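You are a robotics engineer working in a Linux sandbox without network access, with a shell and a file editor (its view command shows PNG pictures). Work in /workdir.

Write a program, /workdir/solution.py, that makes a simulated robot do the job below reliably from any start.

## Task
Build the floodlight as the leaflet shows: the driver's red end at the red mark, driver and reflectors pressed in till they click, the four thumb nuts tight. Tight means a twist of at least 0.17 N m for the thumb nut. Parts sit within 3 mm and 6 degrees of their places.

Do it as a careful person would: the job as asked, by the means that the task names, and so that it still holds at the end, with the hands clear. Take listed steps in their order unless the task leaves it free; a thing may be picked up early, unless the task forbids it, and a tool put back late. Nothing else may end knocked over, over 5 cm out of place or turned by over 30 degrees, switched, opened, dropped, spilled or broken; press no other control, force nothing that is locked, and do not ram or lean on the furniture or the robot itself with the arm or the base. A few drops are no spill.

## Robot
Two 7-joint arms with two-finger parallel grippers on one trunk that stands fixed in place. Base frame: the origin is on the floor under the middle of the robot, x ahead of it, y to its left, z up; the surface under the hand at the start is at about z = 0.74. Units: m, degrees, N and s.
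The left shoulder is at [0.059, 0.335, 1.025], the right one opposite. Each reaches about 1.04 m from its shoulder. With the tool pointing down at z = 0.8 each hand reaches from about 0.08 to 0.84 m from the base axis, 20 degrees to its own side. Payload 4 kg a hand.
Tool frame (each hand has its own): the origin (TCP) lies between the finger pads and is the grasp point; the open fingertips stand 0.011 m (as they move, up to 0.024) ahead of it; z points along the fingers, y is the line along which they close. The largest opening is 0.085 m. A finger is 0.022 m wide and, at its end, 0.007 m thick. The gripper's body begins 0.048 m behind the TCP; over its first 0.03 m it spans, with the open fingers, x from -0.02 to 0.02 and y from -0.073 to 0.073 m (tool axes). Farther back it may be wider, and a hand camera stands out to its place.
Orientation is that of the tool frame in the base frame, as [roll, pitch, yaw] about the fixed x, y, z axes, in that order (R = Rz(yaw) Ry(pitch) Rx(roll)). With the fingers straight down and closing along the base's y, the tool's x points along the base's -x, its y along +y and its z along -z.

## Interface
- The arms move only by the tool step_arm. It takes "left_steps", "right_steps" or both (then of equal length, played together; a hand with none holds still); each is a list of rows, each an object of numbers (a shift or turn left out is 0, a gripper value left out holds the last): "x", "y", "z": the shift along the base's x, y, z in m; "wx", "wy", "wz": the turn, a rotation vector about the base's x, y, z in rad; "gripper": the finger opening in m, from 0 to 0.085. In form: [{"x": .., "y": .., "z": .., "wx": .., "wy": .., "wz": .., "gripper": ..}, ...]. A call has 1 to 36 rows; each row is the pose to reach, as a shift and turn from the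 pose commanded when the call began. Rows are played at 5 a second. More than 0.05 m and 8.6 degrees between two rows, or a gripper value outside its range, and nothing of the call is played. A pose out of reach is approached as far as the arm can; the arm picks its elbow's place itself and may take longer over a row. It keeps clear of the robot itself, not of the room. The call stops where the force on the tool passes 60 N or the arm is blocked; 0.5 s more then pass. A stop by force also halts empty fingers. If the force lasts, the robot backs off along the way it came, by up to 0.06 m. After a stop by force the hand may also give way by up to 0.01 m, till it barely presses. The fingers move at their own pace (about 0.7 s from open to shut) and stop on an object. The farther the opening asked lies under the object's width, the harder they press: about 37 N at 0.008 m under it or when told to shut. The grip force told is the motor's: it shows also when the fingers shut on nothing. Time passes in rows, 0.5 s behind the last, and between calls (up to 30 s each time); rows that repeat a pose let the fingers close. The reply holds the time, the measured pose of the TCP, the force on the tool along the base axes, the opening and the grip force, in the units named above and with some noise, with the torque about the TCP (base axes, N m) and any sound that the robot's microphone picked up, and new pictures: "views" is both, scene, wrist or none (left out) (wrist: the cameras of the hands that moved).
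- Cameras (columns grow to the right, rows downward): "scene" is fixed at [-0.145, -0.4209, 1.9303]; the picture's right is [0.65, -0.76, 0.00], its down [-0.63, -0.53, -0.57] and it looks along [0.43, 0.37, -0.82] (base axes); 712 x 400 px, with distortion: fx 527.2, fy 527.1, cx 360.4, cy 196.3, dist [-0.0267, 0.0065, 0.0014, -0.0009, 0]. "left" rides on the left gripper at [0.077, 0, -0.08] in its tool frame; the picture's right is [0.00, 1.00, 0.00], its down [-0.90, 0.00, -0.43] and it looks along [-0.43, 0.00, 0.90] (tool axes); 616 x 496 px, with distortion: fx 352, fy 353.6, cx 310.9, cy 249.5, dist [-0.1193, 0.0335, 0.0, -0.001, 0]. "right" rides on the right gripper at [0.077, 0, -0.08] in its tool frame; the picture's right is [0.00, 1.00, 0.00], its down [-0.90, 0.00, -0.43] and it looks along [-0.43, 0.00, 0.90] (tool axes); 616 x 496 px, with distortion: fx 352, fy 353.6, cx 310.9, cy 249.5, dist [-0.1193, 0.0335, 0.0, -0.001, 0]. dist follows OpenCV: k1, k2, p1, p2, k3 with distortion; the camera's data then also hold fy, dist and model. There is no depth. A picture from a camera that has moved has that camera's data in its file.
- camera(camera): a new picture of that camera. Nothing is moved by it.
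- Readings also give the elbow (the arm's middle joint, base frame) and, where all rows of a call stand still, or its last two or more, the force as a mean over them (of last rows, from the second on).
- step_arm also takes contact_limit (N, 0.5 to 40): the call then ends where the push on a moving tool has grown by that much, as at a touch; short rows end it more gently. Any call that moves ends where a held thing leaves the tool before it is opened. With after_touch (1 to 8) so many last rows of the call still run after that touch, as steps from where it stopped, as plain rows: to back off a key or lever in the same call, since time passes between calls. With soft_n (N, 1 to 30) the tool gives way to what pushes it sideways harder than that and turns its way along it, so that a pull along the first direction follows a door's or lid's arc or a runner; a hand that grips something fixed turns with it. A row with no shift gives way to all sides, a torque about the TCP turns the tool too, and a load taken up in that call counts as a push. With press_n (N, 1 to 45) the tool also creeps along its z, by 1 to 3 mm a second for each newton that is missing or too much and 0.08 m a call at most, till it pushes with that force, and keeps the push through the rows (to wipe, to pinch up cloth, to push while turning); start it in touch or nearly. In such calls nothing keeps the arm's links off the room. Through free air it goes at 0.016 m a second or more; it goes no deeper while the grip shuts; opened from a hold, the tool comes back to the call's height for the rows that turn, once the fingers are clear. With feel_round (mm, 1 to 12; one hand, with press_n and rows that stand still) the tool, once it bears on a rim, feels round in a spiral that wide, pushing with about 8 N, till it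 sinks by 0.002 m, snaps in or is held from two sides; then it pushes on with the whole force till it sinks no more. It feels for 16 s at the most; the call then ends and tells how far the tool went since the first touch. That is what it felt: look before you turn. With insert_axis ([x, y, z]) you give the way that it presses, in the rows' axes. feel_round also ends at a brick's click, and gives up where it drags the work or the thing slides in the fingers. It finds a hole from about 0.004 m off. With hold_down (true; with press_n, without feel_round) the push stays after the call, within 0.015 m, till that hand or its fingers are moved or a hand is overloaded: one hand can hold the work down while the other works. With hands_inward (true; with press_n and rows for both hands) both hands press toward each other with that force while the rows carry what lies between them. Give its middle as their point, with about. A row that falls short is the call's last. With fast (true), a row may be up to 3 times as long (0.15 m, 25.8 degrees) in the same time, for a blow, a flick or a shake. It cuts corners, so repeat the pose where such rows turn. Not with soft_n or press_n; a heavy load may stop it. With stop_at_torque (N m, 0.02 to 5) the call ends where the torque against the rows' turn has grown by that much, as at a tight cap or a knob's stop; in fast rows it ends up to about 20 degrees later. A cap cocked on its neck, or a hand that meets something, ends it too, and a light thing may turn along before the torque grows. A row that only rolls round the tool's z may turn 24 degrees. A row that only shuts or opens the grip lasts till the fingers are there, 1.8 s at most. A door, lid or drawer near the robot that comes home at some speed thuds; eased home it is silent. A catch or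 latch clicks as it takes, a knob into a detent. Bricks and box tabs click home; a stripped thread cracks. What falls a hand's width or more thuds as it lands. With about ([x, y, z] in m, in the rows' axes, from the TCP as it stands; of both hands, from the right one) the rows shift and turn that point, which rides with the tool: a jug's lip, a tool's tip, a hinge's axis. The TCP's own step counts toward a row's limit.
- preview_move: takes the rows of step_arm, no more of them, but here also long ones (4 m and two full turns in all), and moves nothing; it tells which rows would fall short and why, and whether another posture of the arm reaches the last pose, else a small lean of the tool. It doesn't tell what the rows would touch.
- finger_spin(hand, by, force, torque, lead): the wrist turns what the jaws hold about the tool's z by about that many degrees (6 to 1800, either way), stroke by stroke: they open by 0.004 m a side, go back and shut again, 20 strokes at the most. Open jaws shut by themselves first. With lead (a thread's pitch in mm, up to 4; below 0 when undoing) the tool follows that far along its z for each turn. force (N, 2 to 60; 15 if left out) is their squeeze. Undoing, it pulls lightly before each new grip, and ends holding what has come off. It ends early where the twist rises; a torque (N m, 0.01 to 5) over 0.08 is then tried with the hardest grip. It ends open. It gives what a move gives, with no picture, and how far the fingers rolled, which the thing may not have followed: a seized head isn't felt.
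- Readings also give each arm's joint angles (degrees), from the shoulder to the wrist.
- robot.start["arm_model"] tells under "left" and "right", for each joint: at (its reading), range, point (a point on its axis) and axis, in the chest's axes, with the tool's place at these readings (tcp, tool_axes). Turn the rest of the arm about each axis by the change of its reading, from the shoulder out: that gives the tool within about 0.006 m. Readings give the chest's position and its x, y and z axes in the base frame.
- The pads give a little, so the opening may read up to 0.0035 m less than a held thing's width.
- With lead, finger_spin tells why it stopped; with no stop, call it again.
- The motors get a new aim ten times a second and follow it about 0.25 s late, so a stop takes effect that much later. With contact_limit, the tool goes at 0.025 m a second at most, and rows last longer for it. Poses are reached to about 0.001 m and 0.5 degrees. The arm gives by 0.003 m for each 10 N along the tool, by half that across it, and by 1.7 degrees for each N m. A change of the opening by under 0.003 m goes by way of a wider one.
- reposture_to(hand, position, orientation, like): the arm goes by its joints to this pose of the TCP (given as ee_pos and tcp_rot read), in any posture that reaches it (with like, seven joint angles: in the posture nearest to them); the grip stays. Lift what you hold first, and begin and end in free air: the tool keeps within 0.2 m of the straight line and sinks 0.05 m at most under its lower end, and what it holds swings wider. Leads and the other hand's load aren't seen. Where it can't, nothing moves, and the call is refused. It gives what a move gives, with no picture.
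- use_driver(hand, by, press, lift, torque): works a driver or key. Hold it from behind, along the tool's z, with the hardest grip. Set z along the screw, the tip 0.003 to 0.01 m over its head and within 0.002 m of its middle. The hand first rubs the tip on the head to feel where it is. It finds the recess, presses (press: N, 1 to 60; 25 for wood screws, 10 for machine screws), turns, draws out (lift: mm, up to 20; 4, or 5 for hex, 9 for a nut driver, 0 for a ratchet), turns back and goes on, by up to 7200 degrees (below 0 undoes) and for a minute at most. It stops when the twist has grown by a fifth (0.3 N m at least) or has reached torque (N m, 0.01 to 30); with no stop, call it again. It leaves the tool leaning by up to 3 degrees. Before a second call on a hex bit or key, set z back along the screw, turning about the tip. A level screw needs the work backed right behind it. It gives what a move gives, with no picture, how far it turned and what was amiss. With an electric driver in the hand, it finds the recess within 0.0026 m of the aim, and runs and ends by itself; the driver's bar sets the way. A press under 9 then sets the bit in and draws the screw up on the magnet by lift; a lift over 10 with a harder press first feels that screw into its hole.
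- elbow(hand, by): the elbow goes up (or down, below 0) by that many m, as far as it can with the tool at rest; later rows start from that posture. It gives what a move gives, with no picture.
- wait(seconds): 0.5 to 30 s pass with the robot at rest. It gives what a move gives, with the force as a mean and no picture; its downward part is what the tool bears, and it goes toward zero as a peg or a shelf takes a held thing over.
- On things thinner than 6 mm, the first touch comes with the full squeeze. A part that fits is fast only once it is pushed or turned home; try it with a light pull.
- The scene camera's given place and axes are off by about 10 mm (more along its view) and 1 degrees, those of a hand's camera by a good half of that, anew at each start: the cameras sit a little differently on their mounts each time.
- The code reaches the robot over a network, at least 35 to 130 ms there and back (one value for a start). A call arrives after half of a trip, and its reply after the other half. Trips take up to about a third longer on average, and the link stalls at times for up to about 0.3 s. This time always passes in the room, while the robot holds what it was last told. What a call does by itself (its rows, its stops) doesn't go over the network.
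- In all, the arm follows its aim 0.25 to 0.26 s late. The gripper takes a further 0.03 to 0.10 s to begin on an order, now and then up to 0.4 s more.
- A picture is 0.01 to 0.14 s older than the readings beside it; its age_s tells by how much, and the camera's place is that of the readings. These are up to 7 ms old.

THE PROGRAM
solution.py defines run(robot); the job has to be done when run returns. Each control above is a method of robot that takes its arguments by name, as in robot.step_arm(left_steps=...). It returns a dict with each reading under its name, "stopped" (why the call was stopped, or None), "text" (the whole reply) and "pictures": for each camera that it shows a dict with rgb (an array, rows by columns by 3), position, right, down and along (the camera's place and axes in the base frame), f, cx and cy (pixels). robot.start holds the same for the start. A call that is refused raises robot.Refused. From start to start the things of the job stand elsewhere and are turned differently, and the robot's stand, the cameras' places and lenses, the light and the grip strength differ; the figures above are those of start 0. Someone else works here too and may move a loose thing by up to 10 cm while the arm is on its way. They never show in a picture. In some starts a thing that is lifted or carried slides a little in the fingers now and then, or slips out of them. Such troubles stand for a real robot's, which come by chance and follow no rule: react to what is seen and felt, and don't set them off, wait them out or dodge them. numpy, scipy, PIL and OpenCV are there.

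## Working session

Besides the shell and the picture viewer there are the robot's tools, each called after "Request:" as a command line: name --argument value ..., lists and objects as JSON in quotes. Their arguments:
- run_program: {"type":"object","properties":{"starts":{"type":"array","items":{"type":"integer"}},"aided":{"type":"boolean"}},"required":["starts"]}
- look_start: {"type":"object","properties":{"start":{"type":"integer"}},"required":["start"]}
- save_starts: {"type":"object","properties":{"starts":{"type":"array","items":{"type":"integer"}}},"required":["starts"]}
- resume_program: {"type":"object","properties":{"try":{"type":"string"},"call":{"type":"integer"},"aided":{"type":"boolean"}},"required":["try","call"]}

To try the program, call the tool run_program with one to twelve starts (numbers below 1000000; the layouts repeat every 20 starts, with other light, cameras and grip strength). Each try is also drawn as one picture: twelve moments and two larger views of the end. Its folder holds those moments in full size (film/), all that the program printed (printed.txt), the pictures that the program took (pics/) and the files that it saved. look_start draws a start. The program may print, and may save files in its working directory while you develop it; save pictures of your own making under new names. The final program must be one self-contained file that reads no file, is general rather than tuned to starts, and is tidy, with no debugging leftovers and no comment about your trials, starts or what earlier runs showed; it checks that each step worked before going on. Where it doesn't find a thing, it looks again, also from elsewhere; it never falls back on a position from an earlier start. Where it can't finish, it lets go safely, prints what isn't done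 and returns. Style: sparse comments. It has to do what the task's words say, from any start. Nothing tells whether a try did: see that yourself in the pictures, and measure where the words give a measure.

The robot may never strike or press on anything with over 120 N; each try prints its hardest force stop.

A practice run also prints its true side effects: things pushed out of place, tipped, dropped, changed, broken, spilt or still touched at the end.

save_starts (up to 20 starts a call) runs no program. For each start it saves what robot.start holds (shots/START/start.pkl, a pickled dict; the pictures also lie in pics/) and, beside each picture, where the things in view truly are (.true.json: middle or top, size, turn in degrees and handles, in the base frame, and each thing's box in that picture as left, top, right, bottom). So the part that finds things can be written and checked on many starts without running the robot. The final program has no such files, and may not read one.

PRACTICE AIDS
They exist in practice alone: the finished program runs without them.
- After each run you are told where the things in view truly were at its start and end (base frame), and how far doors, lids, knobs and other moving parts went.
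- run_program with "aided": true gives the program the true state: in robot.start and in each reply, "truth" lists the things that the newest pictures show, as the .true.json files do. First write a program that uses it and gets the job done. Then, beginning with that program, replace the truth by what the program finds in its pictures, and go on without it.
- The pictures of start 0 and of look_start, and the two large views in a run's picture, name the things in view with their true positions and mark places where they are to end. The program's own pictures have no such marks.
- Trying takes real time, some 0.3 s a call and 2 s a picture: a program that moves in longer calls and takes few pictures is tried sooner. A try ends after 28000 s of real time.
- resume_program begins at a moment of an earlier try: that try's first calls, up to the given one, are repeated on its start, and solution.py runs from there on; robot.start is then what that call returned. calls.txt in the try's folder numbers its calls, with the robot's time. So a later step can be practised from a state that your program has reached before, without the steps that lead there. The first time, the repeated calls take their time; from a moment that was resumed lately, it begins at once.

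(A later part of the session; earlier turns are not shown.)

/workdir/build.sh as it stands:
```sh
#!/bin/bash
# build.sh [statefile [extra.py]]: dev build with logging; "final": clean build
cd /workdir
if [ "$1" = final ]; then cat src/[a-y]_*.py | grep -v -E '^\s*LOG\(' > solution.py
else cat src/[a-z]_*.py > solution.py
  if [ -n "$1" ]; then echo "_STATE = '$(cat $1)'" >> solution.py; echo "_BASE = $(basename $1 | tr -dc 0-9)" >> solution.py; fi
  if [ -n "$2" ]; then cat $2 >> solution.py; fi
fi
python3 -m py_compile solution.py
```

```bash
cd /workdir && sed -n 1,300p src/g_job.py
```

```text
# ---------------------------------------------------------------- the job

class Step:
    """One picture of the leaflet: the part, its seats in the housing and how it is held.

    width: what the fingers close on. tips: the fingertips' height over the part's underside.
    spare: the room beside each open finger. entry: how far over its seat the part meets its guides.
    """

    def __init__(self, shape, seats, width, tips, spare, entry, holds=((0, 0, 0),), ways=(0, 180)):
        self.shape, self.ways, self.clicks = shape, ways, shape in (DRIVER, CUP)
        self.width, self.entry, self.opening = width * MM, entry * MM, (width + 2 * spare) * MM
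        self.waist = np.array([0, 0, (tips * MM + shape.size[2]) / 2])
        self.seats = [at(*np.array(seat) * MM) for seat in seats]
        self.holds = [at(x * MM, y * MM, tips * MM + fingertip(self.width), yaw) @ DOWN for x, y, yaw in holds]


STEPS = [
    Step(DRIVER, [(0, CRADLE_Y, FLOOR + 0.3)], 26, 7, 6, 11, ((0, 0, 0), (0, 0, 180)), ways=(0,)),
    Step(MODULE, [(x, y, FLOOR + 0.3) for x, y in PADS], 40, 1.5, 6, 11),
    Step(CUP, [(x, y, FLOOR + 8.3) for x, y in PADS], 42, 11.5, 6, 4),
    Step(SEAL, [(0, 0, RIM)], 18, -2, 5, 18, ((0, 61, 0), (0, 61, 180))),
    Step(COVER, [(0, 0, RIM + 5)], 14, 22, 8, 13),
    Step(NUT, [(x, y, RIM + 11) for x, y in STUDS], 25, 4, 6, 8, ways=range(0, 360, 30))]
TIGHT, RUN_UP_TORQUE, FINAL_TORQUE = 0.17, 0.22, 0.3  # N m


def raised(T, height):
    return at(z=height) @ T


def leaned(tool, degrees):
    """The tool pose turned about the line along which the fingers close; above 0 the camera rises."""
    return tool @ pose(rotvec=(0, np.radians(degrees), 0))


def best_lean(in_hand):
    """The hand's lean at which a held part can be set down best, and how far from upright that leaves it."""
    for up, cost in (((0, 0, 1), 0), ((1, 0, 0), 2), ((-1, 0, 0), 2), ((0, 1, 0), 3.5), ((0, -1, 0), 3.5), ((0, 0, -1), 6)):
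        x, y, z = in_hand[:3, :3] @ up
        lean = np.degrees(np.arctan2(x, -z))
        if abs(y) < 0.6 and -42 < lean < 62:
            return lean, cost
    return 0, 8


class Bench:
    """What is known of the things, and how the arms get about among them."""

    def __init__(self, robot):
        self.robot = robot
        self.left, self.right = self.arms = [Arm(robot, 'left'), Arm(robot, 'right')]
        self.arm = self.housing = self.ground = self.held = self.in_hand = None
        self.loose, self.built, self.failed_grips = [], [], []
        self.origins = {}  # where the large parts lay, to put them back there

    def things(self):
        return [self.housing, *self.loose]

    # ---- looking

    def overview(self, attempt):
        """Shots of the whole bench, from other places with each attempt."""
        shift, turn = ((0, 0), (0.07, -35), (-0.07, 35))[attempt % 3]
        shots = []
        for arm in sorted(self.arms, key=lambda a: a is not self.arm):
            self.use(arm)
            arm.move(raised(arm.pose, max(0, TABLE + 0.3 - arm.pose[2, 3])), OPEN)
            for x, y in ((0.35, 0.2), (0.35, 0), (0.35, -0.2), (0.55, -0.2), (0.55, 0), (0.55, 0.2)):
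                view = at(x, 0.07 + arm.sign * (0.23 + y + shift), TABLE + 0.33, arm.sign * (90 + turn)) @ DOWN
                arm.swing(arm.drawn_in(view, 0.025))
                shots.append(arm.shoot())
        return shots

    def survey(self):
        for arm in self.arms:
            arm.move(raised(arm.pose, max(0, TABLE + 0.32 - arm.pose[2, 3])), OPEN)
        shots = []
        for attempt in range(3):
            shots += self.overview(attempt)
            groups = [find(shots, HOUSING, 1), find(shots, MODULE, 3)]
            if all(groups):
                break
        else:
            raise Trouble('the housing or the LED modules are not to be seen')
        self.housing = groups[0][0]
        self.take_stock(shots)
        for arm in (self.right, self.left):
            anchors = min(groups, key=lambda group: abs(group[0].pose[1, 3] - arm.shoulder[1]))
            middle = np.r_[np.mean([t.pose[:2, 3] for t in anchors], 0), TABLE + 0.025]
            calibrate(arm, [s for s in shots if s.arm is arm] + self.circle(arm, middle), anchors)
        self.take_stock(shots)

    def circle(self, arm, middle):
        """Shots of a place from all sides."""
        self.use(arm)
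        shots = []
        for wind, lean, distance in ((15, 15, 0.22), (100, -20, 0.22), (190, 0, 0.2), (280, 12, 0.22), (130, 0, 0.17)):
            shots += self.shoot_from(arm.viewpoint(middle, distance + d, wind + w, lean * k)
                                     for k in (1, 0) for d in (0, 0.04) for w in (0, 30, -15))
        return shots

    def shoot_from(self, views):
        """A shot from the first of the views that the hand can safely take, if there is one."""
        for view in views:
            if self.arm.margin(view) > 0.012 and self.clearance(view, self.arm.gap) > 0.012:
                self.travel(view)
                return [self.arm.shoot()]
        return []

    def take_stock(self, shots):
        self.loose = []
        for step in STEPS:
            count = len(step.seats) - sum(t.shape is step.shape for t in self.built)
            if count:
                self.loose += find(shots, step.shape, count, self.things() + self.built)
        self.ground = Ground(shots, self.things())
        LOG('stock', [(t.shape.name[:3], *(t.pose[:3, 3] * 1000).round().astype(int).tolist()) for t in self.things()])

    def look_again(self, step, attempt):
        mishap, shots, before = self.arm.pose[:3, 3], self.overview(attempt), self.housing.pose
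        seen = find(shots, self.housing.shape, 1, near=before, radius=0.13)
        if seen and apart(seen[0].pose, before) > 0.002:
            self.housing.pose = at(*seen[0].pose[:2, 3], before[2, 3], yaw_of(before) + wrap(yaw_of(seen[0].pose) - yaw_of(before), 180))
        if not self.track_housing(shots):
            raise Trouble('the housing is not to be seen')
        self.take_stock(shots)
        if step.shape.rests:
            self.seek_fallen(step, shots, mishap)

    def seek_fallen(self, step, shots, mishap):
        """Looks closely at doubtful places, those near the mishap first, while a part of this step is missing."""
        places = [[centre] for centre in self.ground.oddments]
        for thing in [t for t in self.loose if t.shape is step.shape]:
            if likeness(best_views(shots, thing, self.things()), thing, [thing.pose], self.things()) < 0.9:
                LOG('  doubtful', thing.pose[:3, 3] * 1000)
                self.loose.remove(thing)
                places = [p for p in places if norm(p[0] - thing.middle) > 0.025]
                places.append([np.r_[thing.middle[:2], max(thing.foot, TABLE)]])
        height = RIM + 11 * MM if step.shape is NUT else step.seats[0][2, 3]
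        places.append(apply(self.housing.pose, list(itertools.product((-0.055, 0, 0.055), (-0.03, 0.03), [height]))))
        for centres in sorted(places, key=lambda centres: norm(centres - mishap, axis=1).min())[:8]:
            if sum(t.shape is step.shape for t in self.loose + self.built) < len(step.seats):
                self.examine(step.shape, centres)

    def examine(self, shape, centres):
        """Looks at a place from all sides for a part in any pose, and adds it to the loose ones."""
        middle = np.mean(centres, 0) + (0, 0, 0.01)
        shots = self.circle(min(self.arms, key=lambda arm: norm(arm.shoulder - middle)), middle)
        score, thing = max((find_fallen(shots, shape, centre, self.things() + self.built) for centre in centres),
                           key=lambda result: result[0])
        LOG('  examined', middle * 1000, len(shots), round(score, 2), thing and (round(tilt_of(thing.pose)), TRUE(shots[-1], thing)))
        if score > 0.8:
            self.loose.append(thing)
            return thing

    def track_housing(self, shots, hints=()):
        """Updates where the housing stands; tells whether the shots showed it."""
        before, freedom, reaches = self.housing.pose, (2, 2, 0.15, 0.03, 0.03, 1), (2, 1.5, 1, 0.7)
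        share, points = best_fit(shots, self.housing, [before, *hints], freedom, reaches, self.things())
        if share < 0.55:
            guesses = [at(x, y) @ before for x, y in itertools.product((0, -0.003, 0.003), repeat=2)]
            share, points = best_fit(shots, self.housing, guesses, freedom, reaches, self.things())
        LOG('  housing', round(share, 2), points, twist(inv(before) @ self.housing.pose) * 1000)
        matched = share > 0.4 and points > 50
        if not matched:
            self.housing.pose = before
        for thing in self.built:
            thing.pose = self.housing.pose @ thing.seat
        return matched

    def track_held(self, shot):
        """Updates how the held part sits in the fingers."""
        share, self.held.pose = fit_in_fingers(shot, self.held.shape, self.in_hand)
        LOG('  held', shot.n, round(share, 2), twist(inv(shot.tool @ self.in_hand) @ self.held.pose) * 1000, TRUE(shot, self.held))
        if share < 0.4:
            raise Trouble(f'the {self.held.shape.name} is not seen in the fingers')
        self.in_hand = inv(shot.tool) @ self.held.pose
        if tilt_of(DOWN @ self.in_hand) > 11:
            raise Trouble(f'the {self.held.shape.name} has turned in the fingers')

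    def sits(self, thing, seat, height=2.2 * MM):
        off = inv(self.housing.pose @ seat) @ thing.pose
        turn = wrap(yaw_of(off), 360 / thing.shape.turns) if thing.shape.turns else 0
        return (norm(off[:2, 3]) < 2.5 * MM and -0.004 < off[2, 3] < height and abs(turn) < 5
                and tilt_of(off) < min(6, 0.2 / thing.shape.radius))

    # ---- moving

    def use(self, arm):
        """Makes this the working arm, with the other out of the way."""
        self.arm = self.left if arm is self.right else self.right
        if apart(self.arm.pose, self.arm.rest) > 0.02:
            self.travel(self.arm.rest)
            if abs(self.arm.joints[2]) > 40:
                self.arm.swing(self.arm.rest)
        self.arm = arm

    def clearance(self, tool, gap, ignore=()):
        points = apply(tool, hand_points(gap))
        if self.held:
            points = np.vstack([points, apply(tool @ self.in_hand, hull_points(self.held.shape))])
        nearest = [distance_to(t, points).min() for t in self.things() if t is not self.held and t not in ignore]
        return min(nearest + [self.ground.clearance(points)])

    def aloft(self, tool):
        """The tool pose lifted, if need be, till the hand and its load clear the work."""
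        points = [*hand_points(0), *(apply(self.in_hand, hull_points(self.held.shape)) if self.held else ())]
        top = max(apply(t.pose, t.shape.bulk)[..., 2].max(initial=0) for t in self.things() if t is not self.held)
        return raised(tool, max(0, top + 0.014 - apply(tool, points)[:, 2].min()))

    def travel(self, goal, gripper=None):
        """Rises clear, then goes to the goal by a way with enough room."""
        arm = self.arm
        if self.ground is None:
            return arm.move(goal, gripper)
        start, end = self.aloft(arm.pose), self.aloft(goal)
        best = None
        for shift in (None, at(-0.08), at(-0.15, 0, 0.04), at(-0.1, 0, 0.12)):
            detour = [] if shift is None else [shift @ T for T in (start, end) if arm.margin(shift @ T) > 0.03]
            poses = arm.path([start, *detour, end, goal], 0.03)
            room = min(min(self.clearance(T, arm.gap, self.things()), arm.margin(T) + 0.01)
                       for T in poses if T[2, 3] > min(start[2, 3], end[2, 3]) - MM)
            if best is None or room > best[0] + 0.003:
                best = room, poses
            if room > 0.015:
                break
        LOG('  tight way', round(best[0], 3)) if best[0] < 0.008 else None
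        arm.follow(best[1], gripper)

    # ---- choosing

    def strain(self, arm, tool, gap, ignore):
        """How awkward a working pose is; infinite if out of reach."""
        margin = min(arm.margin(tool), arm.margin(raised(tool, 0.08)))
        if margin < 0.006:
            return np.inf
        room, wind = self.clearance(tool, gap, ignore), arm.wind(tool)
        return (2 * max(0, 1 - margin / 0.05) + max(0, abs(wind - 165) - 135) / 15
                + max(0, arm.bend(tool) - 100) / 4 + abs(wind - 120) / 400 + 3 * max(0, 1 - room / 0.012) ** 2)

    def mistrust(self, tool):
        """A cost for resembling grips that did not work."""
        return sum(3 * np.exp(-(apart(tool, T) / 0.008) ** 2) * (tool[:3, 1] @ T[:3, 1]) ** 8 for T in self.failed_grips)

    def pick_option(self, arm, step, thing, hold):
        tools = {turn: thing.pose @ at(yaw=turn) @ hold for turn in np.arange(0, 360, 360 / (thing.shape.turns or 24))}
        return min((self.strain(arm, T, step.opening, [thing]) + self.mistrust(T), turn) for turn, T in tools.items())

    def place_option(self, arm, step, seat, hold):
        return min((self.strain(arm, self.housing.pose @ seat @ at(yaw=way) @ hold, step.opening, [self.housing]), way)
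                   for way in step.ways)

    def choose(self, step, seat, things, arms):
        """The easiest (cost, arm, thing, turn, hold) to pick one of the things and, if given, reach the seat."""
        options = []
        for arm, hold in itertools.product(arms, step.holds):
            placing = 0 if seat is None else self.place_option(arm, step, seat, hold)[0]
            for thing in things:
                picking, turn = self.pick_option(arm, step, thing, hold)
                options.append((picking + placing, arm, thing, turn, hold))
        return min(options, key=lambda option: option[0])

    def awkward_grips(self, step, thing):
        """Yields (cost, arm, tool pose, part pose) for the ways to grip a part that is overturned or hemmed in."""
        shape, hand = thing.shape, hand_points(step.width)
        level_way = 0 if shape.turns else np.arctan2(thing.pose[2, 1], thing.pose[2, 0])
        for turn, along in itertools.product(np.radians(range(0, 360, 90 if shape.turns else 20)),
                                             (0, -0.014, 0.014) if shape.turns else (0,)):
            frame = thing.pose @ pose(rotvec=(turn, 0, 0) if shape is DRIVER else (0, 0, turn + level_way))
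            part, slant = thing.pose if shape.turns else frame, np.arcsin(frame[2, 1])
            if abs(slant) > 0.5:
                continue
            waist = apply(thing.pose, step.waist) + along * frame[:3, 0]
            upright = at(*waist, yaw_of(frame)) @ pose(rotvec=(slant, 0, 0)) @ DOWN
            for lean, aside, depth in itertools.product((-40, -32, -15, 0, 15, 35, 55), (0, -4, 4, -8, 8), (7, 4, 2, 0.5)):
                tool = leaned(upright, lean) @ at(aside * MM, 0, depth * MM - fingertip(step.width))
                if apply(tool, hand)[:, 2].min() < thing.foot + 0.6 * MM:
                    continue
                end_lean, cost = best_lean(inv(tool) @ part)
                end = leaned(DOWN, end_lean)
                drop = Thing(shape, end @ inv(tool) @ part).foot - apply(end, hand)[:, 2].min()
                room = min(self.clearance(tool @ at(z=-back), step.opening, [thing]) for back in (0, 0.01, 0.02))
                cost += (1.5 / min(depth, 11 - abs(aside)) + max(0, drop + MM) / 0.008 + abs(along) / 0.02
                         + 2 * abs(slant) + 10 * max(0, 1 - room / 0.004) + self.mistrust(tool))
                for arm in self.arms:
                    yield cost + self.strain(arm, tool, step.opening, [thing]), arm, tool, part


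class Builder(Bench):
    """Works through the leaflet."""

    # ---- picking and setting down

    def fetch(self, step, seat, things):
        """Grips one of the things with a hand that can take it to the seat."""
        things = [self.lay_ready(step, seat, thing) for thing in things]
        things = [t for t in things if beside(self.housing, t.pose[:3, 3]) < 0] or things
        cost, arm, thing, _, _ = self.choose(step, seat, things, self.arms)
        LOG(step.shape.name, arm.side, round(cost, 2), CALLS(self))
```

```bash
cd /workdir && sed -n 300,600p src/g_job.py
```

```text
        LOG(step.shape.name, arm.side, round(cost, 2), CALLS(self))
        if cost > 4:
            easier, helper, nearer, _, _ = self.choose(step, None, things, self.arms)
            if easier == np.inf:
                raise Trouble(f'the {step.shape.name} is out of reach')
            if easier < cost - 4 and (cost == np.inf or step.shape.radius < 0.06):
                LOG('  relay by', helper.side, round(easier, 2))
                self.pick(helper, step, None, nearer)
                self.set_aside(step, seat)
                _, arm, thing, _, _ = self.choose(step, seat, [nearer], self.arms)
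        self.pick(arm, step, seat, thing)

    def plan_grip(self, step, seat, thing):
        cost, _, _, turn, hold = self.choose(step, seat, [thing], [self.arm])
        if cost == np.inf:
            raise Trouble(f'the {self.arm.side} hand does not reach the {thing.shape.name}')
        thing.pose = thing.pose @ at(yaw=turn)
        LOG('  grasp cost', round(cost, 2), 'wind', round(self.arm.wind(thing.pose @ hold)), 'room', round(self.clearance(thing.pose @ hold, step.opening, [thing]), 3))
        return hold

    def look_closely(self, thing, over):
        """Measures the thing from the given tool pose and from beside it."""
        shots = [self.arm.shoot()]
        shots += self.shoot_from(raised(over, 0.02) @ at(x, y) for x, y in ((-0.06, 0), (0, 0.06), (0, -0.06), (0.04, 0)))
        others = [t for t in self.things() + self.built if t is not thing]
        guesses = [thing.pose] + [T for seen in find(shots[-1:], thing.shape, 1, others, thing.pose) for T in leanings(seen.pose, 12)]
        share, points = best_fit(shots, thing, guesses, (4, 4, 4, 8, 8, 4), (2, 1.5, 1, 1, 0.7), others)
        LOG('  seen', round(share, 2), points, thing.pose[:3, 3] * 1000, round(yaw_of(thing.pose), 1), 'tilt', round(tilt_of(thing.pose), 1), TRUE(shots[-1], thing))
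        if share < 0.5 or points < 30:
            raise Trouble(f'the {thing.shape.name} is no longer where it was')
        if tilt_of(thing.pose) < 0.06 / thing.shape.radius:
            thing.pose = level(thing.pose)

    def pick(self, arm, step, seat, thing):
        self.use(arm)
        hold = self.plan_grip(step, seat, thing)
        over = raised(self.aloft(level(thing.pose) @ hold), 0.25 * thing.shape.radius)
        self.travel(over, step.opening)
        self.look_closely(thing, over)
        hold = self.plan_grip(step, seat, thing)
        grasp = thing.pose @ hold
        self.grasp(step, thing, grasp, thing.shape.size[2] + fingertip(step.opening) - hold[2, 3] + 0.005)

    def grasp(self, step, thing, goal, approach):
        arm, before = self.arm, goal @ at(z=-approach)
        self.travel(before, None if abs(arm.gap - step.opening) < 0.003 else step.opening)
        arm.settle(before, 0.6 * MM)
        seen = Thing(thing.shape, None)
        share, _ = best_fit([arm.shoot()], seen, [thing.pose], (2, 2, 2, 2, 2, 1), (2, 1.5, 1, 0.7))
        LOG('  before', round(share, 2), twist(inv(thing.pose) @ seen.pose) * 1000)
        if share < 0.35 or apart(seen.pose, thing.pose) > 0.004:
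            raise Trouble(f'the {thing.shape.name} is no longer between the fingers')
        self.failed_grips.append(goal)
        if arm.feel(goal, 5, 2 * MM):
            if norm(arm.pose[:3, 3] - goal[:3, 3]) > 0.003:
                raise Trouble(f'the fingers met something beside the {thing.shape.name}')
            goal = arm.pose @ at(z=-MM - fingertip(step.width) + fingertip(step.opening))
        arm.settle(goal, 0.4 * MM)
        if thing.shape in (SEAL, COVER):
            self.origins.setdefault(thing.shape, thing.pose)
        self.held, self.in_hand = thing, inv(arm.pose) @ thing.pose
        arm.grip(step.width - 0.012)
        LOG('  gap', arm.gap, arm.squeeze, arm.force)
        if not -0.005 < arm.gap - step.width < 0.003:
            self.held = None
            raise Trouble(f'the fingers did not close on the {thing.shape.name}')
        self.failed_grips.pop()

    def lay_ready(self, step, seat, thing):
        """Gets a part upright and into the open; a quarter turn is a grip leaning one way, let go leaning the other."""
        for _ in range(5):
            hemmed_in = step.shape.rests and sum(apart(T, thing.pose) < 0.015 for T in self.failed_grips) > 1
            if not thing.overturned and not hemmed_in:
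                return thing
            cost, arm, tool, thing.pose = min(self.awkward_grips(step, thing), key=lambda option: option[0],
                                              default=(np.inf, None, None, thing.pose))
            if cost == np.inf:
                break
            LOG('  turning', arm.side, round(cost, 2), 'lean', round(tilt_of(tool @ DOWN)), best_lean(inv(tool) @ thing.pose), 'wind', round(arm.wind(tool)), 'waist', apply(inv(tool) @ thing.pose, step.waist) * 1000, 'room', round(self.clearance(tool, step.opening, [thing]), 3))
            self.use(arm)
            self.grasp(step, thing, tool, 0.035)
            self.set_aside(step, seat)
            self.loose.remove(thing)
            thing = self.examine(step.shape, [np.r_[thing.middle[:2], TABLE + 0.003]])
            if not thing:
                break
        raise Trouble(f'the {step.shape.name} could not be turned upright')

    def set_aside(self, step, seat):
        if not self.lift(0.02):
            raise Trouble(f'the {step.shape.name} does not come free')
        self.set_down(step, seat)

    def lift(self, height):
        """Draws the held part up with a light pull; tells whether it came."""
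        return not self.arm.feel(self.arm.pose @ at(z=-height), 7, 1.5 * MM)

    def set_down(self, step, seat):
        """Puts the held part on the nearest free spot from which a hand can take it to the seat."""
        arm, thing = self.arm, self.held
        spots = self.ground.free_spots(thing.shape.radius, [t for t in self.things() if t is not thing])
        options = [(3, self.origins[thing.shape])] if thing.shape in self.origins else []
        lean, _ = best_lean(self.in_hand)
        for spot in sorted(spots, key=lambda p: norm(p - arm.pose[:3, 3])):
            if arm.margin(at(*spot) @ step.holds[0]) < 0.02:
                continue
            for wind in (120, 60, 180, 240) if thing.shape.turns or abs(lean) > 20 else (120,):
                there = Thing(thing.shape, leaned(arm.facing(*spot, wind), lean) @ self.in_hand)
                there.pose = at(*(spot - there.middle)[:2], TABLE + 0.006 - there.foot) @ there.pose
                cost = self.strain(arm, there.pose @ inv(self.in_hand), step.opening, ())
                later = Thing(thing.shape, at(*spot[:2], TABLE + 0.006, yaw_of(there.pose)))
                options.append((cost + self.choose(step, seat, [later], self.arms)[0], there.pose))
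            if min(cost for cost, _ in options) < 1.5 or sum(cost < np.inf for cost, _ in options) > 40:
                break
        cost, thing.pose = min(options, key=lambda option: option[0], default=(np.inf, thing.pose))
        if cost == np.inf:
            raise Trouble(f'there is no free spot for the {thing.shape.name}')
        goal = thing.pose @ inv(self.in_hand)
        LOG('  set down', round(cost, 2), thing.pose[:3, 3] * 1000)
        self.travel(raised(goal, 0.025))
        if not arm.feel(raised(goal, -0.02), 4, 2 * MM):
            raise Trouble(f'the {thing.shape.name} did not reach the table')
        thing.pose = arm.pose @ self.in_hand
        self.let_go()

    def let_go(self):
        arm = self.arm
        if arm.squeeze > 5:
            arm.grip(arm.gap + 0.009)
        self.held = None
        arm.move(arm.pose @ at(z=-0.02), step=0.006)
        arm.move(self.aloft(raised(arm.pose, 0.04)), step=0.015)

    # ---- fitting

    def line_up(self, step, seat, aside):
        """Brings the held part just over its seat and lowers it till it touches."""
        arm = self.arm
        self.track_held(arm.shoot())
        self.travel(self.aloft(raised(self.housing.pose @ seat @ inv(self.in_hand), 0.05)))
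        for height in (0.012, 0.003, 0.003):
            shot = arm.shoot()
            self.track_held(shot)
            if not self.track_housing([shot]) and height > 0.01:
                raise Trouble('the housing is no longer where it was')
            goal = self.housing.pose @ seat @ inv(self.in_hand) @ at(aside)
            arm.settle(raised(goal, step.entry + height), 0.08 * height)
        arm.feel(raised(goal, -0.002), 4)

    def press_home(self, step, seat, clicks):
        """Presses the held part in, feeling round if it catches; tells whether it went home."""
        arm, force = self.arm, 13 if step.clicks else 5
        for more, options in ((0, {}), (5, {'feel_round': 3})):
            arm.press(force + more, **options)
            shot = arm.shoot()
            self.track_held(shot)
            dragged = self.held.pose @ inv(seat)
            self.track_housing([shot], [at(*dragged[:2, 3], self.housing.pose[2, 3], yaw_of(dragged))] if options else [])
            LOG('  pressed', more, twist(inv(self.housing.pose @ seat) @ self.held.pose) * 1000, arm.force, arm.clicks - clicks)
            home = arm.clicks > clicks if step.clicks else self.sits(self.held, seat, 0.003)
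            if home:
                break
        arm.press(1)
        return home

    def start_thread(self):
        """Turns the held nut a little on its stud; a light pull tells whether the thread took."""
        self.arm.press(3)
        self.arm.turn(30, 4, press_n=3)
        self.arm.press(1)
        took = self.arm.feel(raised(self.arm.pose, 0.006), 4, 0.5 * MM)
        LOG('  thread', took)
        return took

    def tighten(self, step, seat):
        """Runs the held nut down its stud, then gives it a firm last turn."""
        arm, nut, self.held = self.arm, self.held, None
        reached = 0
        for _ in range(9):
            turned = arm.spin(1800, RUN_UP_TORQUE)
            shot = arm.shoot()
            self.track_housing([shot])
            home = self.housing.pose @ seat
            home = home @ at(yaw=yaw_of(arm.pose) - yaw_of(home))
            share, _ = best_fit([shot], nut, [raised(home, h * MM) for h in (0, 3, 6)], (0.5, 2, 3, 1, 1, 1), (2, 1.5, 1, 0.7))
            LOG('  spun', turned, round(share, 2), twist(inv(home) @ nut.pose) * 1000, twist(inv(home @ step.holds[0]) @ arm.pose) * 1000, TRUE(shot, nut))
            if share < 0.4:
                raise Trouble('the thumb nut is not on its stud')
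            arm.settle(raised(home @ step.holds[0], MM), 0.3 * MM)
            if turned is not None:
                if turned < 6 and reached >= TIGHT:
                    return
                reached = arm.turn_firmly(FINAL_TORQUE)
                if reached >= RUN_UP_TORQUE:
                    return
        raise Trouble('the thumb nut does not get tight')

    def install(self, step, seat, things):
        self.fetch(step, seat, things)
        thing, clicks = self.held, self.arm.clicks
        for aside in (0, -2.5 * MM, 2.5 * MM, None) if step.shape is NUT else (0, 0, 0, None):
            if not self.lift(0.02):
                if self.sits(thing, seat, step.entry + 0.003):
                    break
                raise Trouble(f'the {thing.shape.name} does not come free')
            if aside is None:
                raise Trouble(f'the {thing.shape.name} does not go into its seat')
            way = seat @ at(yaw=self.place_option(self.arm, step, seat, inv(self.in_hand))[1])
            self.line_up(step, way, aside)
            if self.start_thread() if step.shape is NUT else self.press_home(step, way, clicks):
                break
        if step.shape is NUT:
            self.tighten(step, seat)
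        self.let_go()
        return thing

    def inspect(self, thing, seat):
        """Looks whether the part that was just let go sits where it should."""
        shots, here = [self.arm.shoot()], self.arm.pose
        for x, y in ((-0.05, 0), (0, 0.05), (0, -0.05), (None, None)):
            self.track_housing(shots)
            share, points = best_fit(shots, thing, [self.housing.pose @ seat], (2, 2, 2, 2, 2, 2), (2, 1.5, 1, 0.7), self.things())
            LOG('  seated', round(share, 2), points, twist(inv(self.housing.pose @ seat) @ thing.pose) * 1000, TRUE(shots[-1], thing))
            if share > 0.55 and points > 25 and self.sits(thing, seat):
                return
            if x is not None:
                shots += self.shoot_from([raised(here, 0.02) @ at(x, y)])
        raise Trouble(f'the {thing.shape.name} is not seen in its seat')

    def free_hand(self, step, seat):
        """After a mishap: sets down what the hand still holds and takes it clear."""
        self.arm.wait()
        if self.held and self.arm.squeeze > 5 and self.lift(0.025):
            return self.set_down(step, seat)
        self.let_go()

    def fit(self, step, seat):
        """Builds one part in; after each mishap it looks the bench over and starts afresh."""
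        installed = False
        for attempt in range(8):
            try:
                if attempt:
                    self.free_hand(step, seat)
                    self.look_again(step, attempt - 1)
                things = [t for t in self.loose if t.shape is step.shape]
                if not things:
                    raise Trouble(f'no {step.shape.name} is to be seen')
                thing = next((t for t in things if installed and self.sits(t, seat)), None)
                if not thing:
                    installed = False
                    thing, installed = self.install(step, seat, things), True
                    self.inspect(thing, seat)
                break
            except (Trouble, self.robot.Refused) as trouble:
                print(f'Looking again: {trouble}.')
        else:
            raise Trouble(f'the {step.shape.name} could not be fitted')
        thing.seat = level(inv(self.housing.pose) @ thing.pose)
        thing.seat[2, 3] = seat[2, 3]
        self.loose.remove(thing)
        self.built.append(thing)
        self.housing.shape = joined(self.housing.shape, thing.shape, thing.seat)

    def open_seats(self):
        return [(step, seat) for step in STEPS for seat in step.seats
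                if not any(t.shape is step.shape and apart(t.seat, seat) < 0.01 for t in self.built)]

    def build(self):
        self.survey()
        for step, seat in self.open_seats():
            if step.shape is CUP:
                module = min((t for t in self.built if t.shape is MODULE), key=lambda t: apart(t.seat, seat))
                seat = at(*module.seat[:2, 3], seat[2, 3])
            self.fit(step, seat)

    def withdraw(self):
        """Lowers what is still held onto whatever is under it and takes the hand away."""
        if self.held:
            self.arm.feel(raised(self.arm.pose, TABLE - self.arm.pose[2, 3]), 3, 2 * MM)
        if self.arm and self.ground:
            self.let_go()
            self.travel(self.arm.rest, OPEN)


def run(robot):
    builder = Builder(robot)
    for stage in (builder.build, builder.withdraw):
        try:
            stage()
        except (Trouble, robot.Refused) as trouble:
            print(f'Stopped: {trouble}.')
    missing = [step.shape.name for step, _ in builder.open_seats()]
    print('Not done: ' + ', '.join(missing) + '.' if missing else 'The floodlight is built.')
```

```bash
cd /workdir && ./build.sh && tail -5 solution.py && cat tmp/s.sh && cp -r src tmp/src_021
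```

```text
    if _STATE:
        Builder.survey = _restore
        r.n = _BASE
        r.start = dict(r.start, pictures={s: r.camera(camera=s)['pictures'][s] for s in ('left', 'right')})
    _run(r)
#!/bin/bash
# summary of runs
for d in /workdir/runs/$1_*; do echo "== $(basename $d)"; grep -v -E "cand|stage" $d/log.txt | awk '
/^(driver|LED|reflector|seal|cover|thumb)/ {cur=$0; shown=0; next}
function show(){ if(!shown&&cur){print "["cur"]"; shown=1}; print substr($0,1,190)}
/^  held/ {if($3<0.62) show(); next}
/^  (seen|before|seated)/ {if($2<0.68) show(); next}
/^  housing/ {if($2<0.52) show(); next}
/^  grasp cost/ {if($3>1.5) show(); next}
/^  pressed/ {if($2==5) show(); next}
/^  thread True/ {next}
/^  spun/ {if($3<0.55) show(); next}
/heard: snap/ {next}
/twist at the wrist/ {next}
/^(init|fine|stock|  gap)/ {next}
/twists/ {tw=tw" "$(NF-3)$(NF-2)$(NF-1)NF-2; sq=$NF; next}
{show()}
END {print "twists" tw, "grip", sq}'; done
```

Request:
run_program --starts '[22,23,24,25,26,27,28,29,30,31,34,39]'

```text
start 22: the simulator could not run this start; take another

start 23: the simulator could not run this start; take another

start 24: the simulator could not run this start; take another

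start 25: the simulator could not run this start; take another

start 26: the simulator could not run this start; take another

start 27: the program ran to its end; ended at 120 s after 55 calls; force stops 0; side effects: none; picture: runs/021_start27/film.png
truly, at the start (base frame, m): floodlight housing middle [0.542, 0.06, 0.772], turned -19.0 degrees; led module middle [0.545, -0.143, 0.759], turned -90.0 degrees; led module middle [0.545, -0.215, 0.759], turned -90.0 degrees; led module middle [0.545, -0.287, 0.759], turned -90.0 degrees; seal frame middle [0.433, 0.338, 0.76], turned -92.0 degrees; glazed cover middle [0.653, 0.394, 0.777], turned 177.0 degrees; led driver middle [0.631, -0.254, 0.758], turned 115.0 degrees; reflector cup middle [0.425, -0.428, 0.749], turned -62.0 degrees; reflector cup middle [0.511, -0.4, 0.749], turned -53.0 degrees; reflector cup middle [0.469, -0.287, 0.755], turned 90.0 degrees; thumb nut middle [0.327, -0.022, 0.748], turned -124.0 degrees; thumb nut middle [0.447, -0.118, 0.754], turned 36.0 degrees; thumb nut middle [0.42, -0.244, 0.754], turned -110.0 degrees; thumb nut middle [0.397, -0.296, 0.754], turned 90.0 degrees; floodlight parts board middle [0.505, -0.215, 0.747], turned -90.0 degrees; address label middle [0.645, -0.495, 0.815], turned -90.0 degrees
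truly, at the end (base frame, m): floodlight housing middle [0.542, 0.06, 0.772], turned -19.0 degrees; seal frame middle [0.433, 0.338, 0.76], turned -92.0 degrees; glazed cover middle [0.653, 0.394, 0.777], turned 177.0 degrees; thumb nut middle [0.327, -0.022, 0.748], turned -124.0 degrees; thumb nut middle [0.447, -0.118, 0.754], turned 36.0 degrees; address label middle [0.645, -0.495, 0.815], turned -90.0 degrees
Stopped: too few views to calibrate the left camera.
Not done: driver, LED module, LED module, LED module, reflector, reflector, reflector, seal frame, cover, thumb nut, thumb nut, thumb nut, thumb nut.

start 28: the program ran to its end; ended at 121 s after 55 calls; force stops 0; side effects: none; picture: runs/021_start28/film.png
truly, at the start (base frame, m): floodlight housing middle [0.34, 0.032, 0.772], turned -76.0 degrees; led module middle [0.445, -0.143, 0.759], turned -90.0 degrees; led module middle [0.445, -0.215, 0.759], turned -90.0 degrees; led module middle [0.445, -0.287, 0.759], turned -90.0 degrees; seal frame middle [0.321, 0.337, 0.76], turned -93.0 degrees; glazed cover middle [0.484, 0.329, 0.778], turned -93.0 degrees; led driver middle [0.506, -0.185, 0.758], turned 83.0 degrees; reflector cup middle [0.57, 0.093, 0.749], turned -40.0 degrees; reflector cup middle [0.513, -0.366, 0.749], turned 166.0 degrees; reflector cup middle [0.41, -0.366, 0.749], turned 100.0 degrees; thumb nut middle [0.23, -0.152, 0.75], turned 165.0 degrees; thumb nut middle [0.252, -0.218, 0.754], turned -33.0 degrees; thumb nut middle [0.29, -0.268, 0.754], turned -95.0 degrees; thumb nut middle [0.315, -0.427, 0.748], turned 170.0 degrees; address label middle [0.545, -0.495, 0.815], turned -90.0 degrees; label feeder middle [0.571, -0.495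, 0.777], turned -90.0 degrees
truly, at the end (base frame, m): floodlight housing middle [0.34, 0.032, 0.772], turned -76.0 degrees; led module middle [0.445, -0.143, 0.759], turned -90.0 degrees; led module middle [0.445, -0.215, 0.759], turned -90.0 degrees; led module middle [0.445, -0.287, 0.759], turned -90.0 degrees; seal frame middle [0.321, 0.337, 0.76], turned -93.0 degrees; glazed cover middle [0.484, 0.329, 0.778], turned -93.0 degrees; led driver middle [0.506, -0.185, 0.758], turned 83.0 degrees; reflector cup middle [0.57, 0.093, 0.749], turned -40.0 degrees; reflector cup middle [0.513, -0.366, 0.749], turned 166.0 degrees; reflector cup middle [0.41, -0.366, 0.749], turned 100.0 degrees; thumb nut middle [0.23, -0.152, 0.75], turned 165.0 degrees; thumb nut middle [0.252, -0.218, 0.754], turned -33.0 degrees; thumb nut middle [0.29, -0.268, 0.754], turned -95.0 degrees; thumb nut middle [0.315, -0.427, 0.748], turned 170.0 degrees; address label middle [0.545, -0.495, 0.815], turned -90.0 degrees; label feeder middle [0.571, -0.495, 0.777], turned -90.0 degrees
Stopped: too few views to calibrate the left camera.
Not done: driver, LED module, LED module, LED module, reflector, reflector, reflector, seal frame, cover, thumb nut, thumb nut, thumb nut, thumb nut.

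start 29: the simulator could not run this start; take another

start 30: the simulator could not run this start; take another

start 31: the simulator could not run this start; take another

start 34: the simulator could not run this start; take another

start 39: the simulator could not run this start; take another
```

```bash
cd /workdir && ls -d runs/021* && ls runs/021_start27 | head -60 && cat runs/021_start27/log.txt | cut -c1-170 | tail -60; df -h /workdir /tmp; free -m; du -sh runs
```

```text
runs/021_start22
runs/021_start23
runs/021_start24
runs/021_start25
runs/021_start26
runs/021_start27
runs/021_start28
runs/021_start29
runs/021_start30
runs/021_start31
runs/021_start34
runs/021_start39
calls.txt
calls_full.txt
film
film.png
log.txt
pics
printed.txt
solution.py
v001_left.pkl
v002_left.pkl
v003_left.pkl
v004_left.pkl
v005_left.pkl
v006_left.pkl
v007_right.pkl
v008_right.pkl
v009_right.pkl
v010_right.pkl
v011_right.pkl
v012_right.pkl
v013_right.pkl
v014_right.pkl
v015_right.pkl
v016_right.pkl
v017_right.pkl
v018_left.pkl
v019_left.pkl
v020_left.pkl
v021_left.pkl
v022_left.pkl
   cand housing 1.12 10 [536.7  51.8 749.5] 0.94 618 1.0 True
   cand LED module 1.17 11 [ 545.  -210.1  763. ] 0.75 84 1.0 True
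   cand LED module 1.12 8 [ 545.1 -281.5  762.8] 0.77 86 1.0 True
   cand LED module 1.11 11 [ 545.  -138.2  762.7] 0.89 100 0.83 True
   cand driver 1.21 11 [ 631.  -249.4  754.8] 0.92 159 1.0 True
   cand LED module 1.17 11 [ 545.  -210.1  763. ] 0.75 84 1.0 True
   cand LED module 1.12 8 [ 545.1 -281.5  762.8] 0.77 86 1.0 True
   cand LED module 1.11 11 [ 545.  -138.2  762.7] 0.89 100 0.83 True
   cand reflector 1.13 12 [ 425.6 -423.4  749.3] 1.0 72 1.0 True
   cand reflector 1.12 7 [ 511.8 -395.2  749.3] 1.0 72 1.0 True
   cand reflector 1.05 9 [ 469.2 -281.6  755.9] 0.96 75 0.81 True
   cand seal frame 1.19 2 [432.  351.9 756.5] 0.89 312 0.95 True
   cand cover 0.89 5 [650.8 405.8 752.7] 0.81 313 0.96 True
   cand thumb nut 1.24 12 [ 419.8 -239.   755.7] 0.86 65 1.0 True
   cand thumb nut 1.22 7 [ 396.9 -291.1  755.4] 0.99 75 0.92 True
   cand thumb nut 1.16 11 [325.2 -17.9 747.8] 0.86 65 0.79 True
   cand thumb nut 1.13 11 [ 447.  -113.5  755.9] 0.8 61 1.0 True
stock [('hou', 537, 52, 750), ('dri', 631, -249, 755), ('LED', 545, -210, 763), ('LED', 545, -281, 763), ('LED', 545, -138, 763), ('ref', 426, -423, 749), ('ref', 512, -3
   cand LED module 0.78 7 [ 543.2 -208.6  765.5] 0.8 51 0.61 True
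   cand LED module 1.14 8 [ 544.7 -208.8  763.5] 0.85 95 1.0 True
   cand LED module 1.04 10 [ 545.5 -211.9  761.4] 0.56 63 1.0 True
   cand LED module 1.19 11 [ 545.2 -208.6  767.1] 0.88 98 1.0 True
   cand LED module 0.53 12 [ 544.2 -208.9  762. ] 0.93 53 0.0 False
   cand LED module 1.16 13 [ 539.8 -215.2  761.2] 0.9 101 1.0 True
   cand LED module 1.14 14 [ 545.1 -214.1  764.7] 1.0 112 0.5 True
   cand LED module 1.1 15 [ 549.9 -213.1  763.5] 0.91 102 0.58 True
   cand LED module 1.05 16 [ 547.  -219.5  761.6] 0.99 111 0.58 True
   cand LED module 1.15 17 [ 546.5 -210.4  763.4] 1.0 112 0.71 True
   cand LED module 1.11 7 [ 545.  -281.1  762.5] 0.85 95 0.67 True
   cand LED module 1.13 8 [ 543.  -278.8  766.9] 0.77 86 1.0 True
   cand LED module 1.04 10 [ 545.8 -286.1  759.8] 0.65 73 1.0 True
   cand LED module 1.12 11 [ 545.3 -283.   762.1] 0.7 78 1.0 True
   cand LED module 0.96 12 [ 544.6 -281.8  763.2] 1.0 112 0.0 True
   cand LED module 1.19 13 [ 540.6 -288.   760.7] 0.89 100 1.0 True
   cand LED module 1.2 14 [ 545.4 -286.1  764.7] 1.0 112 0.79 True
   cand LED module 1.21 15 [ 550.1 -285.5  762.8] 0.9 101 1.0 True
   cand LED module 1.18 16 [ 547.2 -291.8  761.3] 1.0 112 1.0 True
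   cand LED module 1.21 17 [ 546.6 -283.5  762. ] 0.99 111 1.0 True
   cand LED module 1.04 8 [ 543.7 -136.5  764.9] 0.87 97 0.29 True
   cand LED module 0.79 9 [ 545.2 -137.2  762.7] 0.75 63 1.0 True
   cand LED module 1.01 10 [ 545.3 -138.3  762.9] 0.64 72 0.58 True
   cand LED module 1.11 11 [ 544.7 -139.5  756.5] 0.9 101 0.83 True
   cand LED module 1.12 13 [ 540.9 -141.8  759.3] 0.89 100 0.67 True
   cand LED module 1.08 14 [ 544.8 -141.7  763.9] 0.89 100 0.38 True
   cand LED module 0.83 15 [ 546.7 -138.   756.9] 0.84 94 0.0 True
   cand LED module 1.07 16 [ 546.8 -147.4  762.1] 0.92 103 0.71 True
   cand LED module 0.87 17 [ 546.2 -138.4  763.7] 1.0 106 0.12 True
init right 28 [ 0.9 -1.3 11.1 -2.2 -0.6  4.6]
fine right 28 [ 0.9 -1.3 10.8 -2.6 -0.8  4. ]
   cand housing 1.03 3 [536.7  61.9 733.6] 0.92 591 1.0 True
   cand housing 0.99 4 [536.5  61.1 733.2] 0.93 611 1.0 True
   cand housing 0.78 18 [540.4  49.4 746. ] 0.26 164 0.58 False
   cand housing 0.63 19 [532.4  52.8 747.4] 0.16 100 0.47 False
   cand housing 0.69 20 [525.8  48.1 745. ] 0.16 103 0.55 False
   cand housing 0.84 21 [531.6  42.7 746.4] 0.41 263 0.76 False
   cand housing 0.62 22 [526.4  56.9 749.1] 0.14 85 0.58 False
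Stopped: too few views to calibrate the left camera.
Not done: driver, LED module, LED module, LED module, reflector, reflector, reflector, seal frame, cover, thumb nut, thumb nut, thumb nut, thumb nut.
Filesystem      Size  Used Avail Use% Mounted on
/dev/vda        252G  5.8G   76G   8% /
/dev/vda        252G  5.8G   76G   8% /
               total        used        free      shared  buff/cache   available
Mem:            3984         352        3609          13         272        3632
Swap:              0           0           0
4.3G	runs
```

```bash
cd /workdir && cut -c1-260 runs/021_start27/calls_full.txt
```

```text
1 1.6 step_arm left {'left_steps': 5} [0.4551, 0.0616, 1.0597] [180.0, 0.0, -180.0] [1.2, -0.1, -0.2] [0.02, 0.01, 0.0] 0.0854 0.2 [19.8, 25.1, -23.0, 73.9, 9.6, 82.9, 137.9] None []
2 2.7 step_arm right {'right_steps': 3} [0.4452, -0.3121, 1.0601] [-180.0, 0.0, -180.0] [-0.4, -0.3, 0.2] [0.0, -0.04, 0.01] 0.0851 0.1 [-49.0, 37.2, -90.9, 90.3, 37.2, 90.3, 138.1] None []
3 6.7 step_arm right {'right_steps': 17} [0.315, -0.5931, 1.0598] [180.0, -0.1, 75.0] [0.5, -0.8, 0.1] [0.01, -0.02, 0.01] 0.0851 0.1 [-100.3, 24.2, -77.8, 93.4, 23.8, 81.9, 95.0] None []
4 10.7 reposture_to right {'hand': 'right', 'position': [0.3159, -0.5936, 1.06], 'orientation': [180.0, 0.0, 75.0], 'like': [np.float64(-45.0), 20, 0, 90, 0, 70, np.float64(119.99999999999999)]} [0.3162, -0.5939, 1.0605] [-179.6, 0.0, 75.1] [-0.8, -0.4, 0.3] [
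5 11.8 step_arm left {'left_steps': 3} [0.4551, 0.0616, 1.0596] [180.0, 0.0, -180.0] [0.1, 0.9, 0.0] [0.03, 0.01, 0.01] 0.0854 0.0 [19.8, 25.1, -23.0, 73.9, 9.6, 82.9, 137.9] None []
6 14.8 reposture_to left {'hand': 'left', 'position': [0.35, 0.5, 1.07], 'orientation': [179.99999999999997, 0.0, -90.00000000000003], 'like': [np.float64(-29.791960809364674), 20, 0, 90, 0, 70, np.float64(119.7919608093647)]} [0.3491, 0.5009, 1.0698] [-180.0,
8 17.5 reposture_to left {'hand': 'left', 'position': [0.35, 0.30000000000000004, 1.07], 'orientation': [179.99999999999997, 0.0, -90.00000000000003], 'like': [np.float64(6.924288556939962), 20, 0, 90, 0, 70, np.float64(83.07571144306006)]} [0.3498, 0.2997, 1.
10 20.4 reposture_to left {'hand': 'left', 'position': [0.35, 0.1, 1.07], 'orientation': [179.99999999999997, 0.0, -90.00000000000003], 'like': [np.float64(39.19400793837647), 20, 0, 90, 0, 70, np.float64(50.805992061623556)]} [0.3504, 0.1001, 1.0701] [-179.9,
12 22.8 reposture_to left {'hand': 'left', 'position': [0.55, 0.1, 1.07], 'orientation': [179.99999999999997, 0.0, -90.00000000000003], 'like': [np.float64(25.70430762483308), 20, 0, 90, 0, 70, np.float64(64.29569237516694)]} [0.5505, 0.1002, 1.0702] [179.8, -
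14 24.9 reposture_to left {'hand': 'left', 'position': [0.55, 0.30000000000000004, 1.07], 'orientation': [179.99999999999997, 0.0, -90.00000000000003], 'like': [np.float64(4.1006292113067095), 20, 0, 90, 0, 70, np.float64(85.8993707886933)]} [0.5503, 0.3005, 1
16 26.9 reposture_to left {'hand': 'left', 'position': [0.55, 0.5, 1.07], 'orientation': [179.99999999999997, 0.0, -90.00000000000003], 'like': [np.float64(-18.674031444038505), 20, 0, 90, 0, 70, np.float64(108.67403144403852)]} [0.5499, 0.5001, 1.07] [179.9, 
18 29.3 step_arm left {'left_steps': 9} [0.3203, 0.5944, 1.0596] [-179.8, 0.1, -75.1] [-0.2, 0.8, 0.5] [-0.01, 0.02, 0.04] 0.0854 0.0 [-24.2, 8.7, 25.4, 95.2, -3.9, 76.8, 125.3] None []
19 30.4 step_arm right {'right_steps': 3} [0.3157, -0.5937, 1.0603] [-179.9, 0.3, 75.1] [-0.3, 0.4, 0.1] [0.02, 0.0, 0.0] 0.0851 0.1 [-51.4, 8.5, -6.5, 94.6, 1.3, 76.8, 119.8] None []
20 33.1 reposture_to right {'hand': 'right', 'position': [0.35, -0.36000000000000004, 1.07], 'orientation': [-179.99999999999997, 0.0, 90.00000000000003], 'like': [np.float64(-5.1294298909465414), 20, 0, 90, 0, 70, np.float64(95.12942989094655)]} [0.3501, -0.3
22 35.8 reposture_to right {'hand': 'right', 'position': [0.35, -0.16, 1.07], 'orientation': [-179.99999999999997, 0.0, 90.00000000000003], 'like': [np.float64(30.552308953533995), 20, 0, 90, 0, 70, np.float64(59.44769104646602)]} [0.3501, -0.1603, 1.0701] [-1
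24 38.5 reposture_to right {'hand': 'right', 'position': [0.35, 0.04000000000000001, 1.07], 'orientation': [-179.99999999999997, 0.0, 90.00000000000003], 'like': [np.float64(51.78998185232921), 20, 0, 90, 0, 70, np.float64(38.21001814767081)]} [0.3498, 0.0404,
26 41.4 reposture_to right {'hand': 'right', 'position': [0.546681803728746, 0.037491037994453524, 1.07], 'orientation': [-179.99999999999997, 0.0, 90.00000000000003], 'like': [np.float64(37.09373705080035), 20, 0, 90, 0, 70, np.float64(52.90626294919966)]} [0
28 43.5 reposture_to right {'hand': 'right', 'position': [0.55, -0.16, 1.07], 'orientation': [-179.99999999999997, 0.0, 90.00000000000003], 'like': [np.float64(19.35871520800227), 20, 0, 90, 0, 70, np.float64(70.64128479199775)]} [0.5498, -0.1601, 1.0698] [-17
30 45.5 reposture_to right {'hand': 'right', 'position': [0.55, -0.36000000000000004, 1.07], 'orientation': [-179.99999999999997, 0.0, 90.00000000000003], 'like': [np.float64(-3.058432773129382), 20, 0, 90, 0, 70, np.float64(93.0584327731294)]} [0.55, -0.3598,
32 60.5 step_arm right {'right_steps': 17} [0.5158, -0.21, 0.8924] [-179.7, 15.1, 179.4] [0.2, -0.3, -0.7] [0.01, -0.01, 0.03] 0.0851 0.0 [14.0, 23.9, -5.2, 110.4, 13.7, 32.3, 150.1] None []
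34 64.5 step_arm right {'right_steps': 17} [0.549, -0.2598, 0.8855] [179.9, -20.0, 93.9] [-0.4, -0.5, -0.1] [0.01, -0.01, 0.04] 0.0851 0.1 [-1.4, 35.8, 4.5, 91.4, -26.3, 58.9, 114.0] None []
36 68.5 step_arm right {'right_steps': 17} [0.5325, -0.2099, 0.8758] [179.9, 0.2, 4.3] [-0.3, -0.5, 0.1] [0.0, 0.01, 0.0] 0.0851 0.0 [37.7, 37.9, 37.9, 93.5, -26.3, 58.1, 12.9] None []
38 72.6 step_arm right {'right_steps': 17} [0.5471, -0.232, 0.894] [179.9, 11.8, -85.9] [-1.7, 0.2, 0.1] [0.02, -0.04, -0.01] 0.0851 0.0 [36.0, 42.6, 54.8, 92.0, -47.9, 72.1, -54.3] None []
40 78.2 step_arm right {'right_steps': 25} [0.5353, -0.229, 0.8475] [180.0, 0.1, 64.3] [-0.2, -0.3, -0.8] [0.05, 0.01, -0.01] 0.0851 0.1 [25.0, 37.2, 20.5, 95.4, -15.9, 50.4, 66.2] None []
42 85.3 step_arm right {'right_steps': 23} [0.3155, -0.5928, 1.0602] [-179.9, -0.3, 74.9] [-0.4, 0.5, 0.2] [0.01, -0.03, 0.0] 0.0851 0.0 [-17.0, 8.9, 34.6, 95.5, -5.3, 77.5, 127.4] None []
43 91.0 step_arm left {'left_steps': 26} [0.512, 0.0604, 0.8929] [179.9, 15.1, 164.6] [0.8, 0.5, -0.7] [0.02, -0.01, 0.01] 0.0854 0.1 [22.5, 30.6, -16.0, 99.6, 21.7, 38.4, 144.4] None []
45 95.0 step_arm left {'left_steps': 17} [0.5547, 0.0988, 0.8852] [180.0, -20.1, -110.9] [0.7, 0.1, -0.7] [-0.02, -0.02, 0.01] 0.0854 0.0 [9.8, 42.1, -7.1, 79.4, -17.3, 61.9, 104.4] None []
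47 99.1 step_arm left {'left_steps': 17} [0.5247, 0.0561, 0.8769] [-179.7, 0.2, -20.8] [-0.3, 0.1, -0.5] [0.0, 0.0, 0.03] 0.0854 0.1 [45.7, 41.5, 26.7, 81.5, -19.4, 61.8, 5.3] None []
49 103.1 step_arm left {'left_steps': 17} [0.5437, 0.072, 0.8938] [179.9, 11.9, 69.0] [0.7, 0.5, 0.0] [-0.02, 0.03, -0.01] 0.0854 0.1 [44.6, 44.6, 43.1, 80.5, -42.9, 72.3, -62.7] None []
51 108.7 step_arm left {'left_steps': 25} [0.5335, 0.0736, 0.8468] [180.0, -0.1, -80.6] [-0.6, -0.1, 0.1] [-0.04, -0.02, 0.01] 0.0854 0.0 [34.3, 42.0, 10.5, 83.6, -8.7, 55.1, 59.1] None []
53 112.1 step_arm left {'left_steps': 8} [0.5332, 0.0736, 0.8676] [180.0, -0.1, -80.6] [0.7, 0.1, -0.2] [0.01, 0.04, 0.0] 0.0854 0.0 [34.3, 40.4, 10.5, 82.3, -8.2, 57.9, 58.7] None []
54 114.0 step_arm left {'left_steps': 7} [0.5328, 0.0734, 0.9071] [180.0, -0.1, -80.6] [0.0, 0.2, 0.6] [-0.02, 0.0, -0.01] 0.0854 0.1 [35.2, 37.7, 12.1, 79.5, -8.4, 63.6, 58.7] None []
55 119.6 step_arm left {'left_steps': 25} [0.322, 0.5955, 1.0597] [179.9, 0.2, -75.1] [-0.5, -0.1, 0.9] [-0.02, 0.01, -0.03] 0.0854 0.0 [-15.3, 9.7, 36.2, 94.9, -5.6, 77.2, 127.3] None []
```

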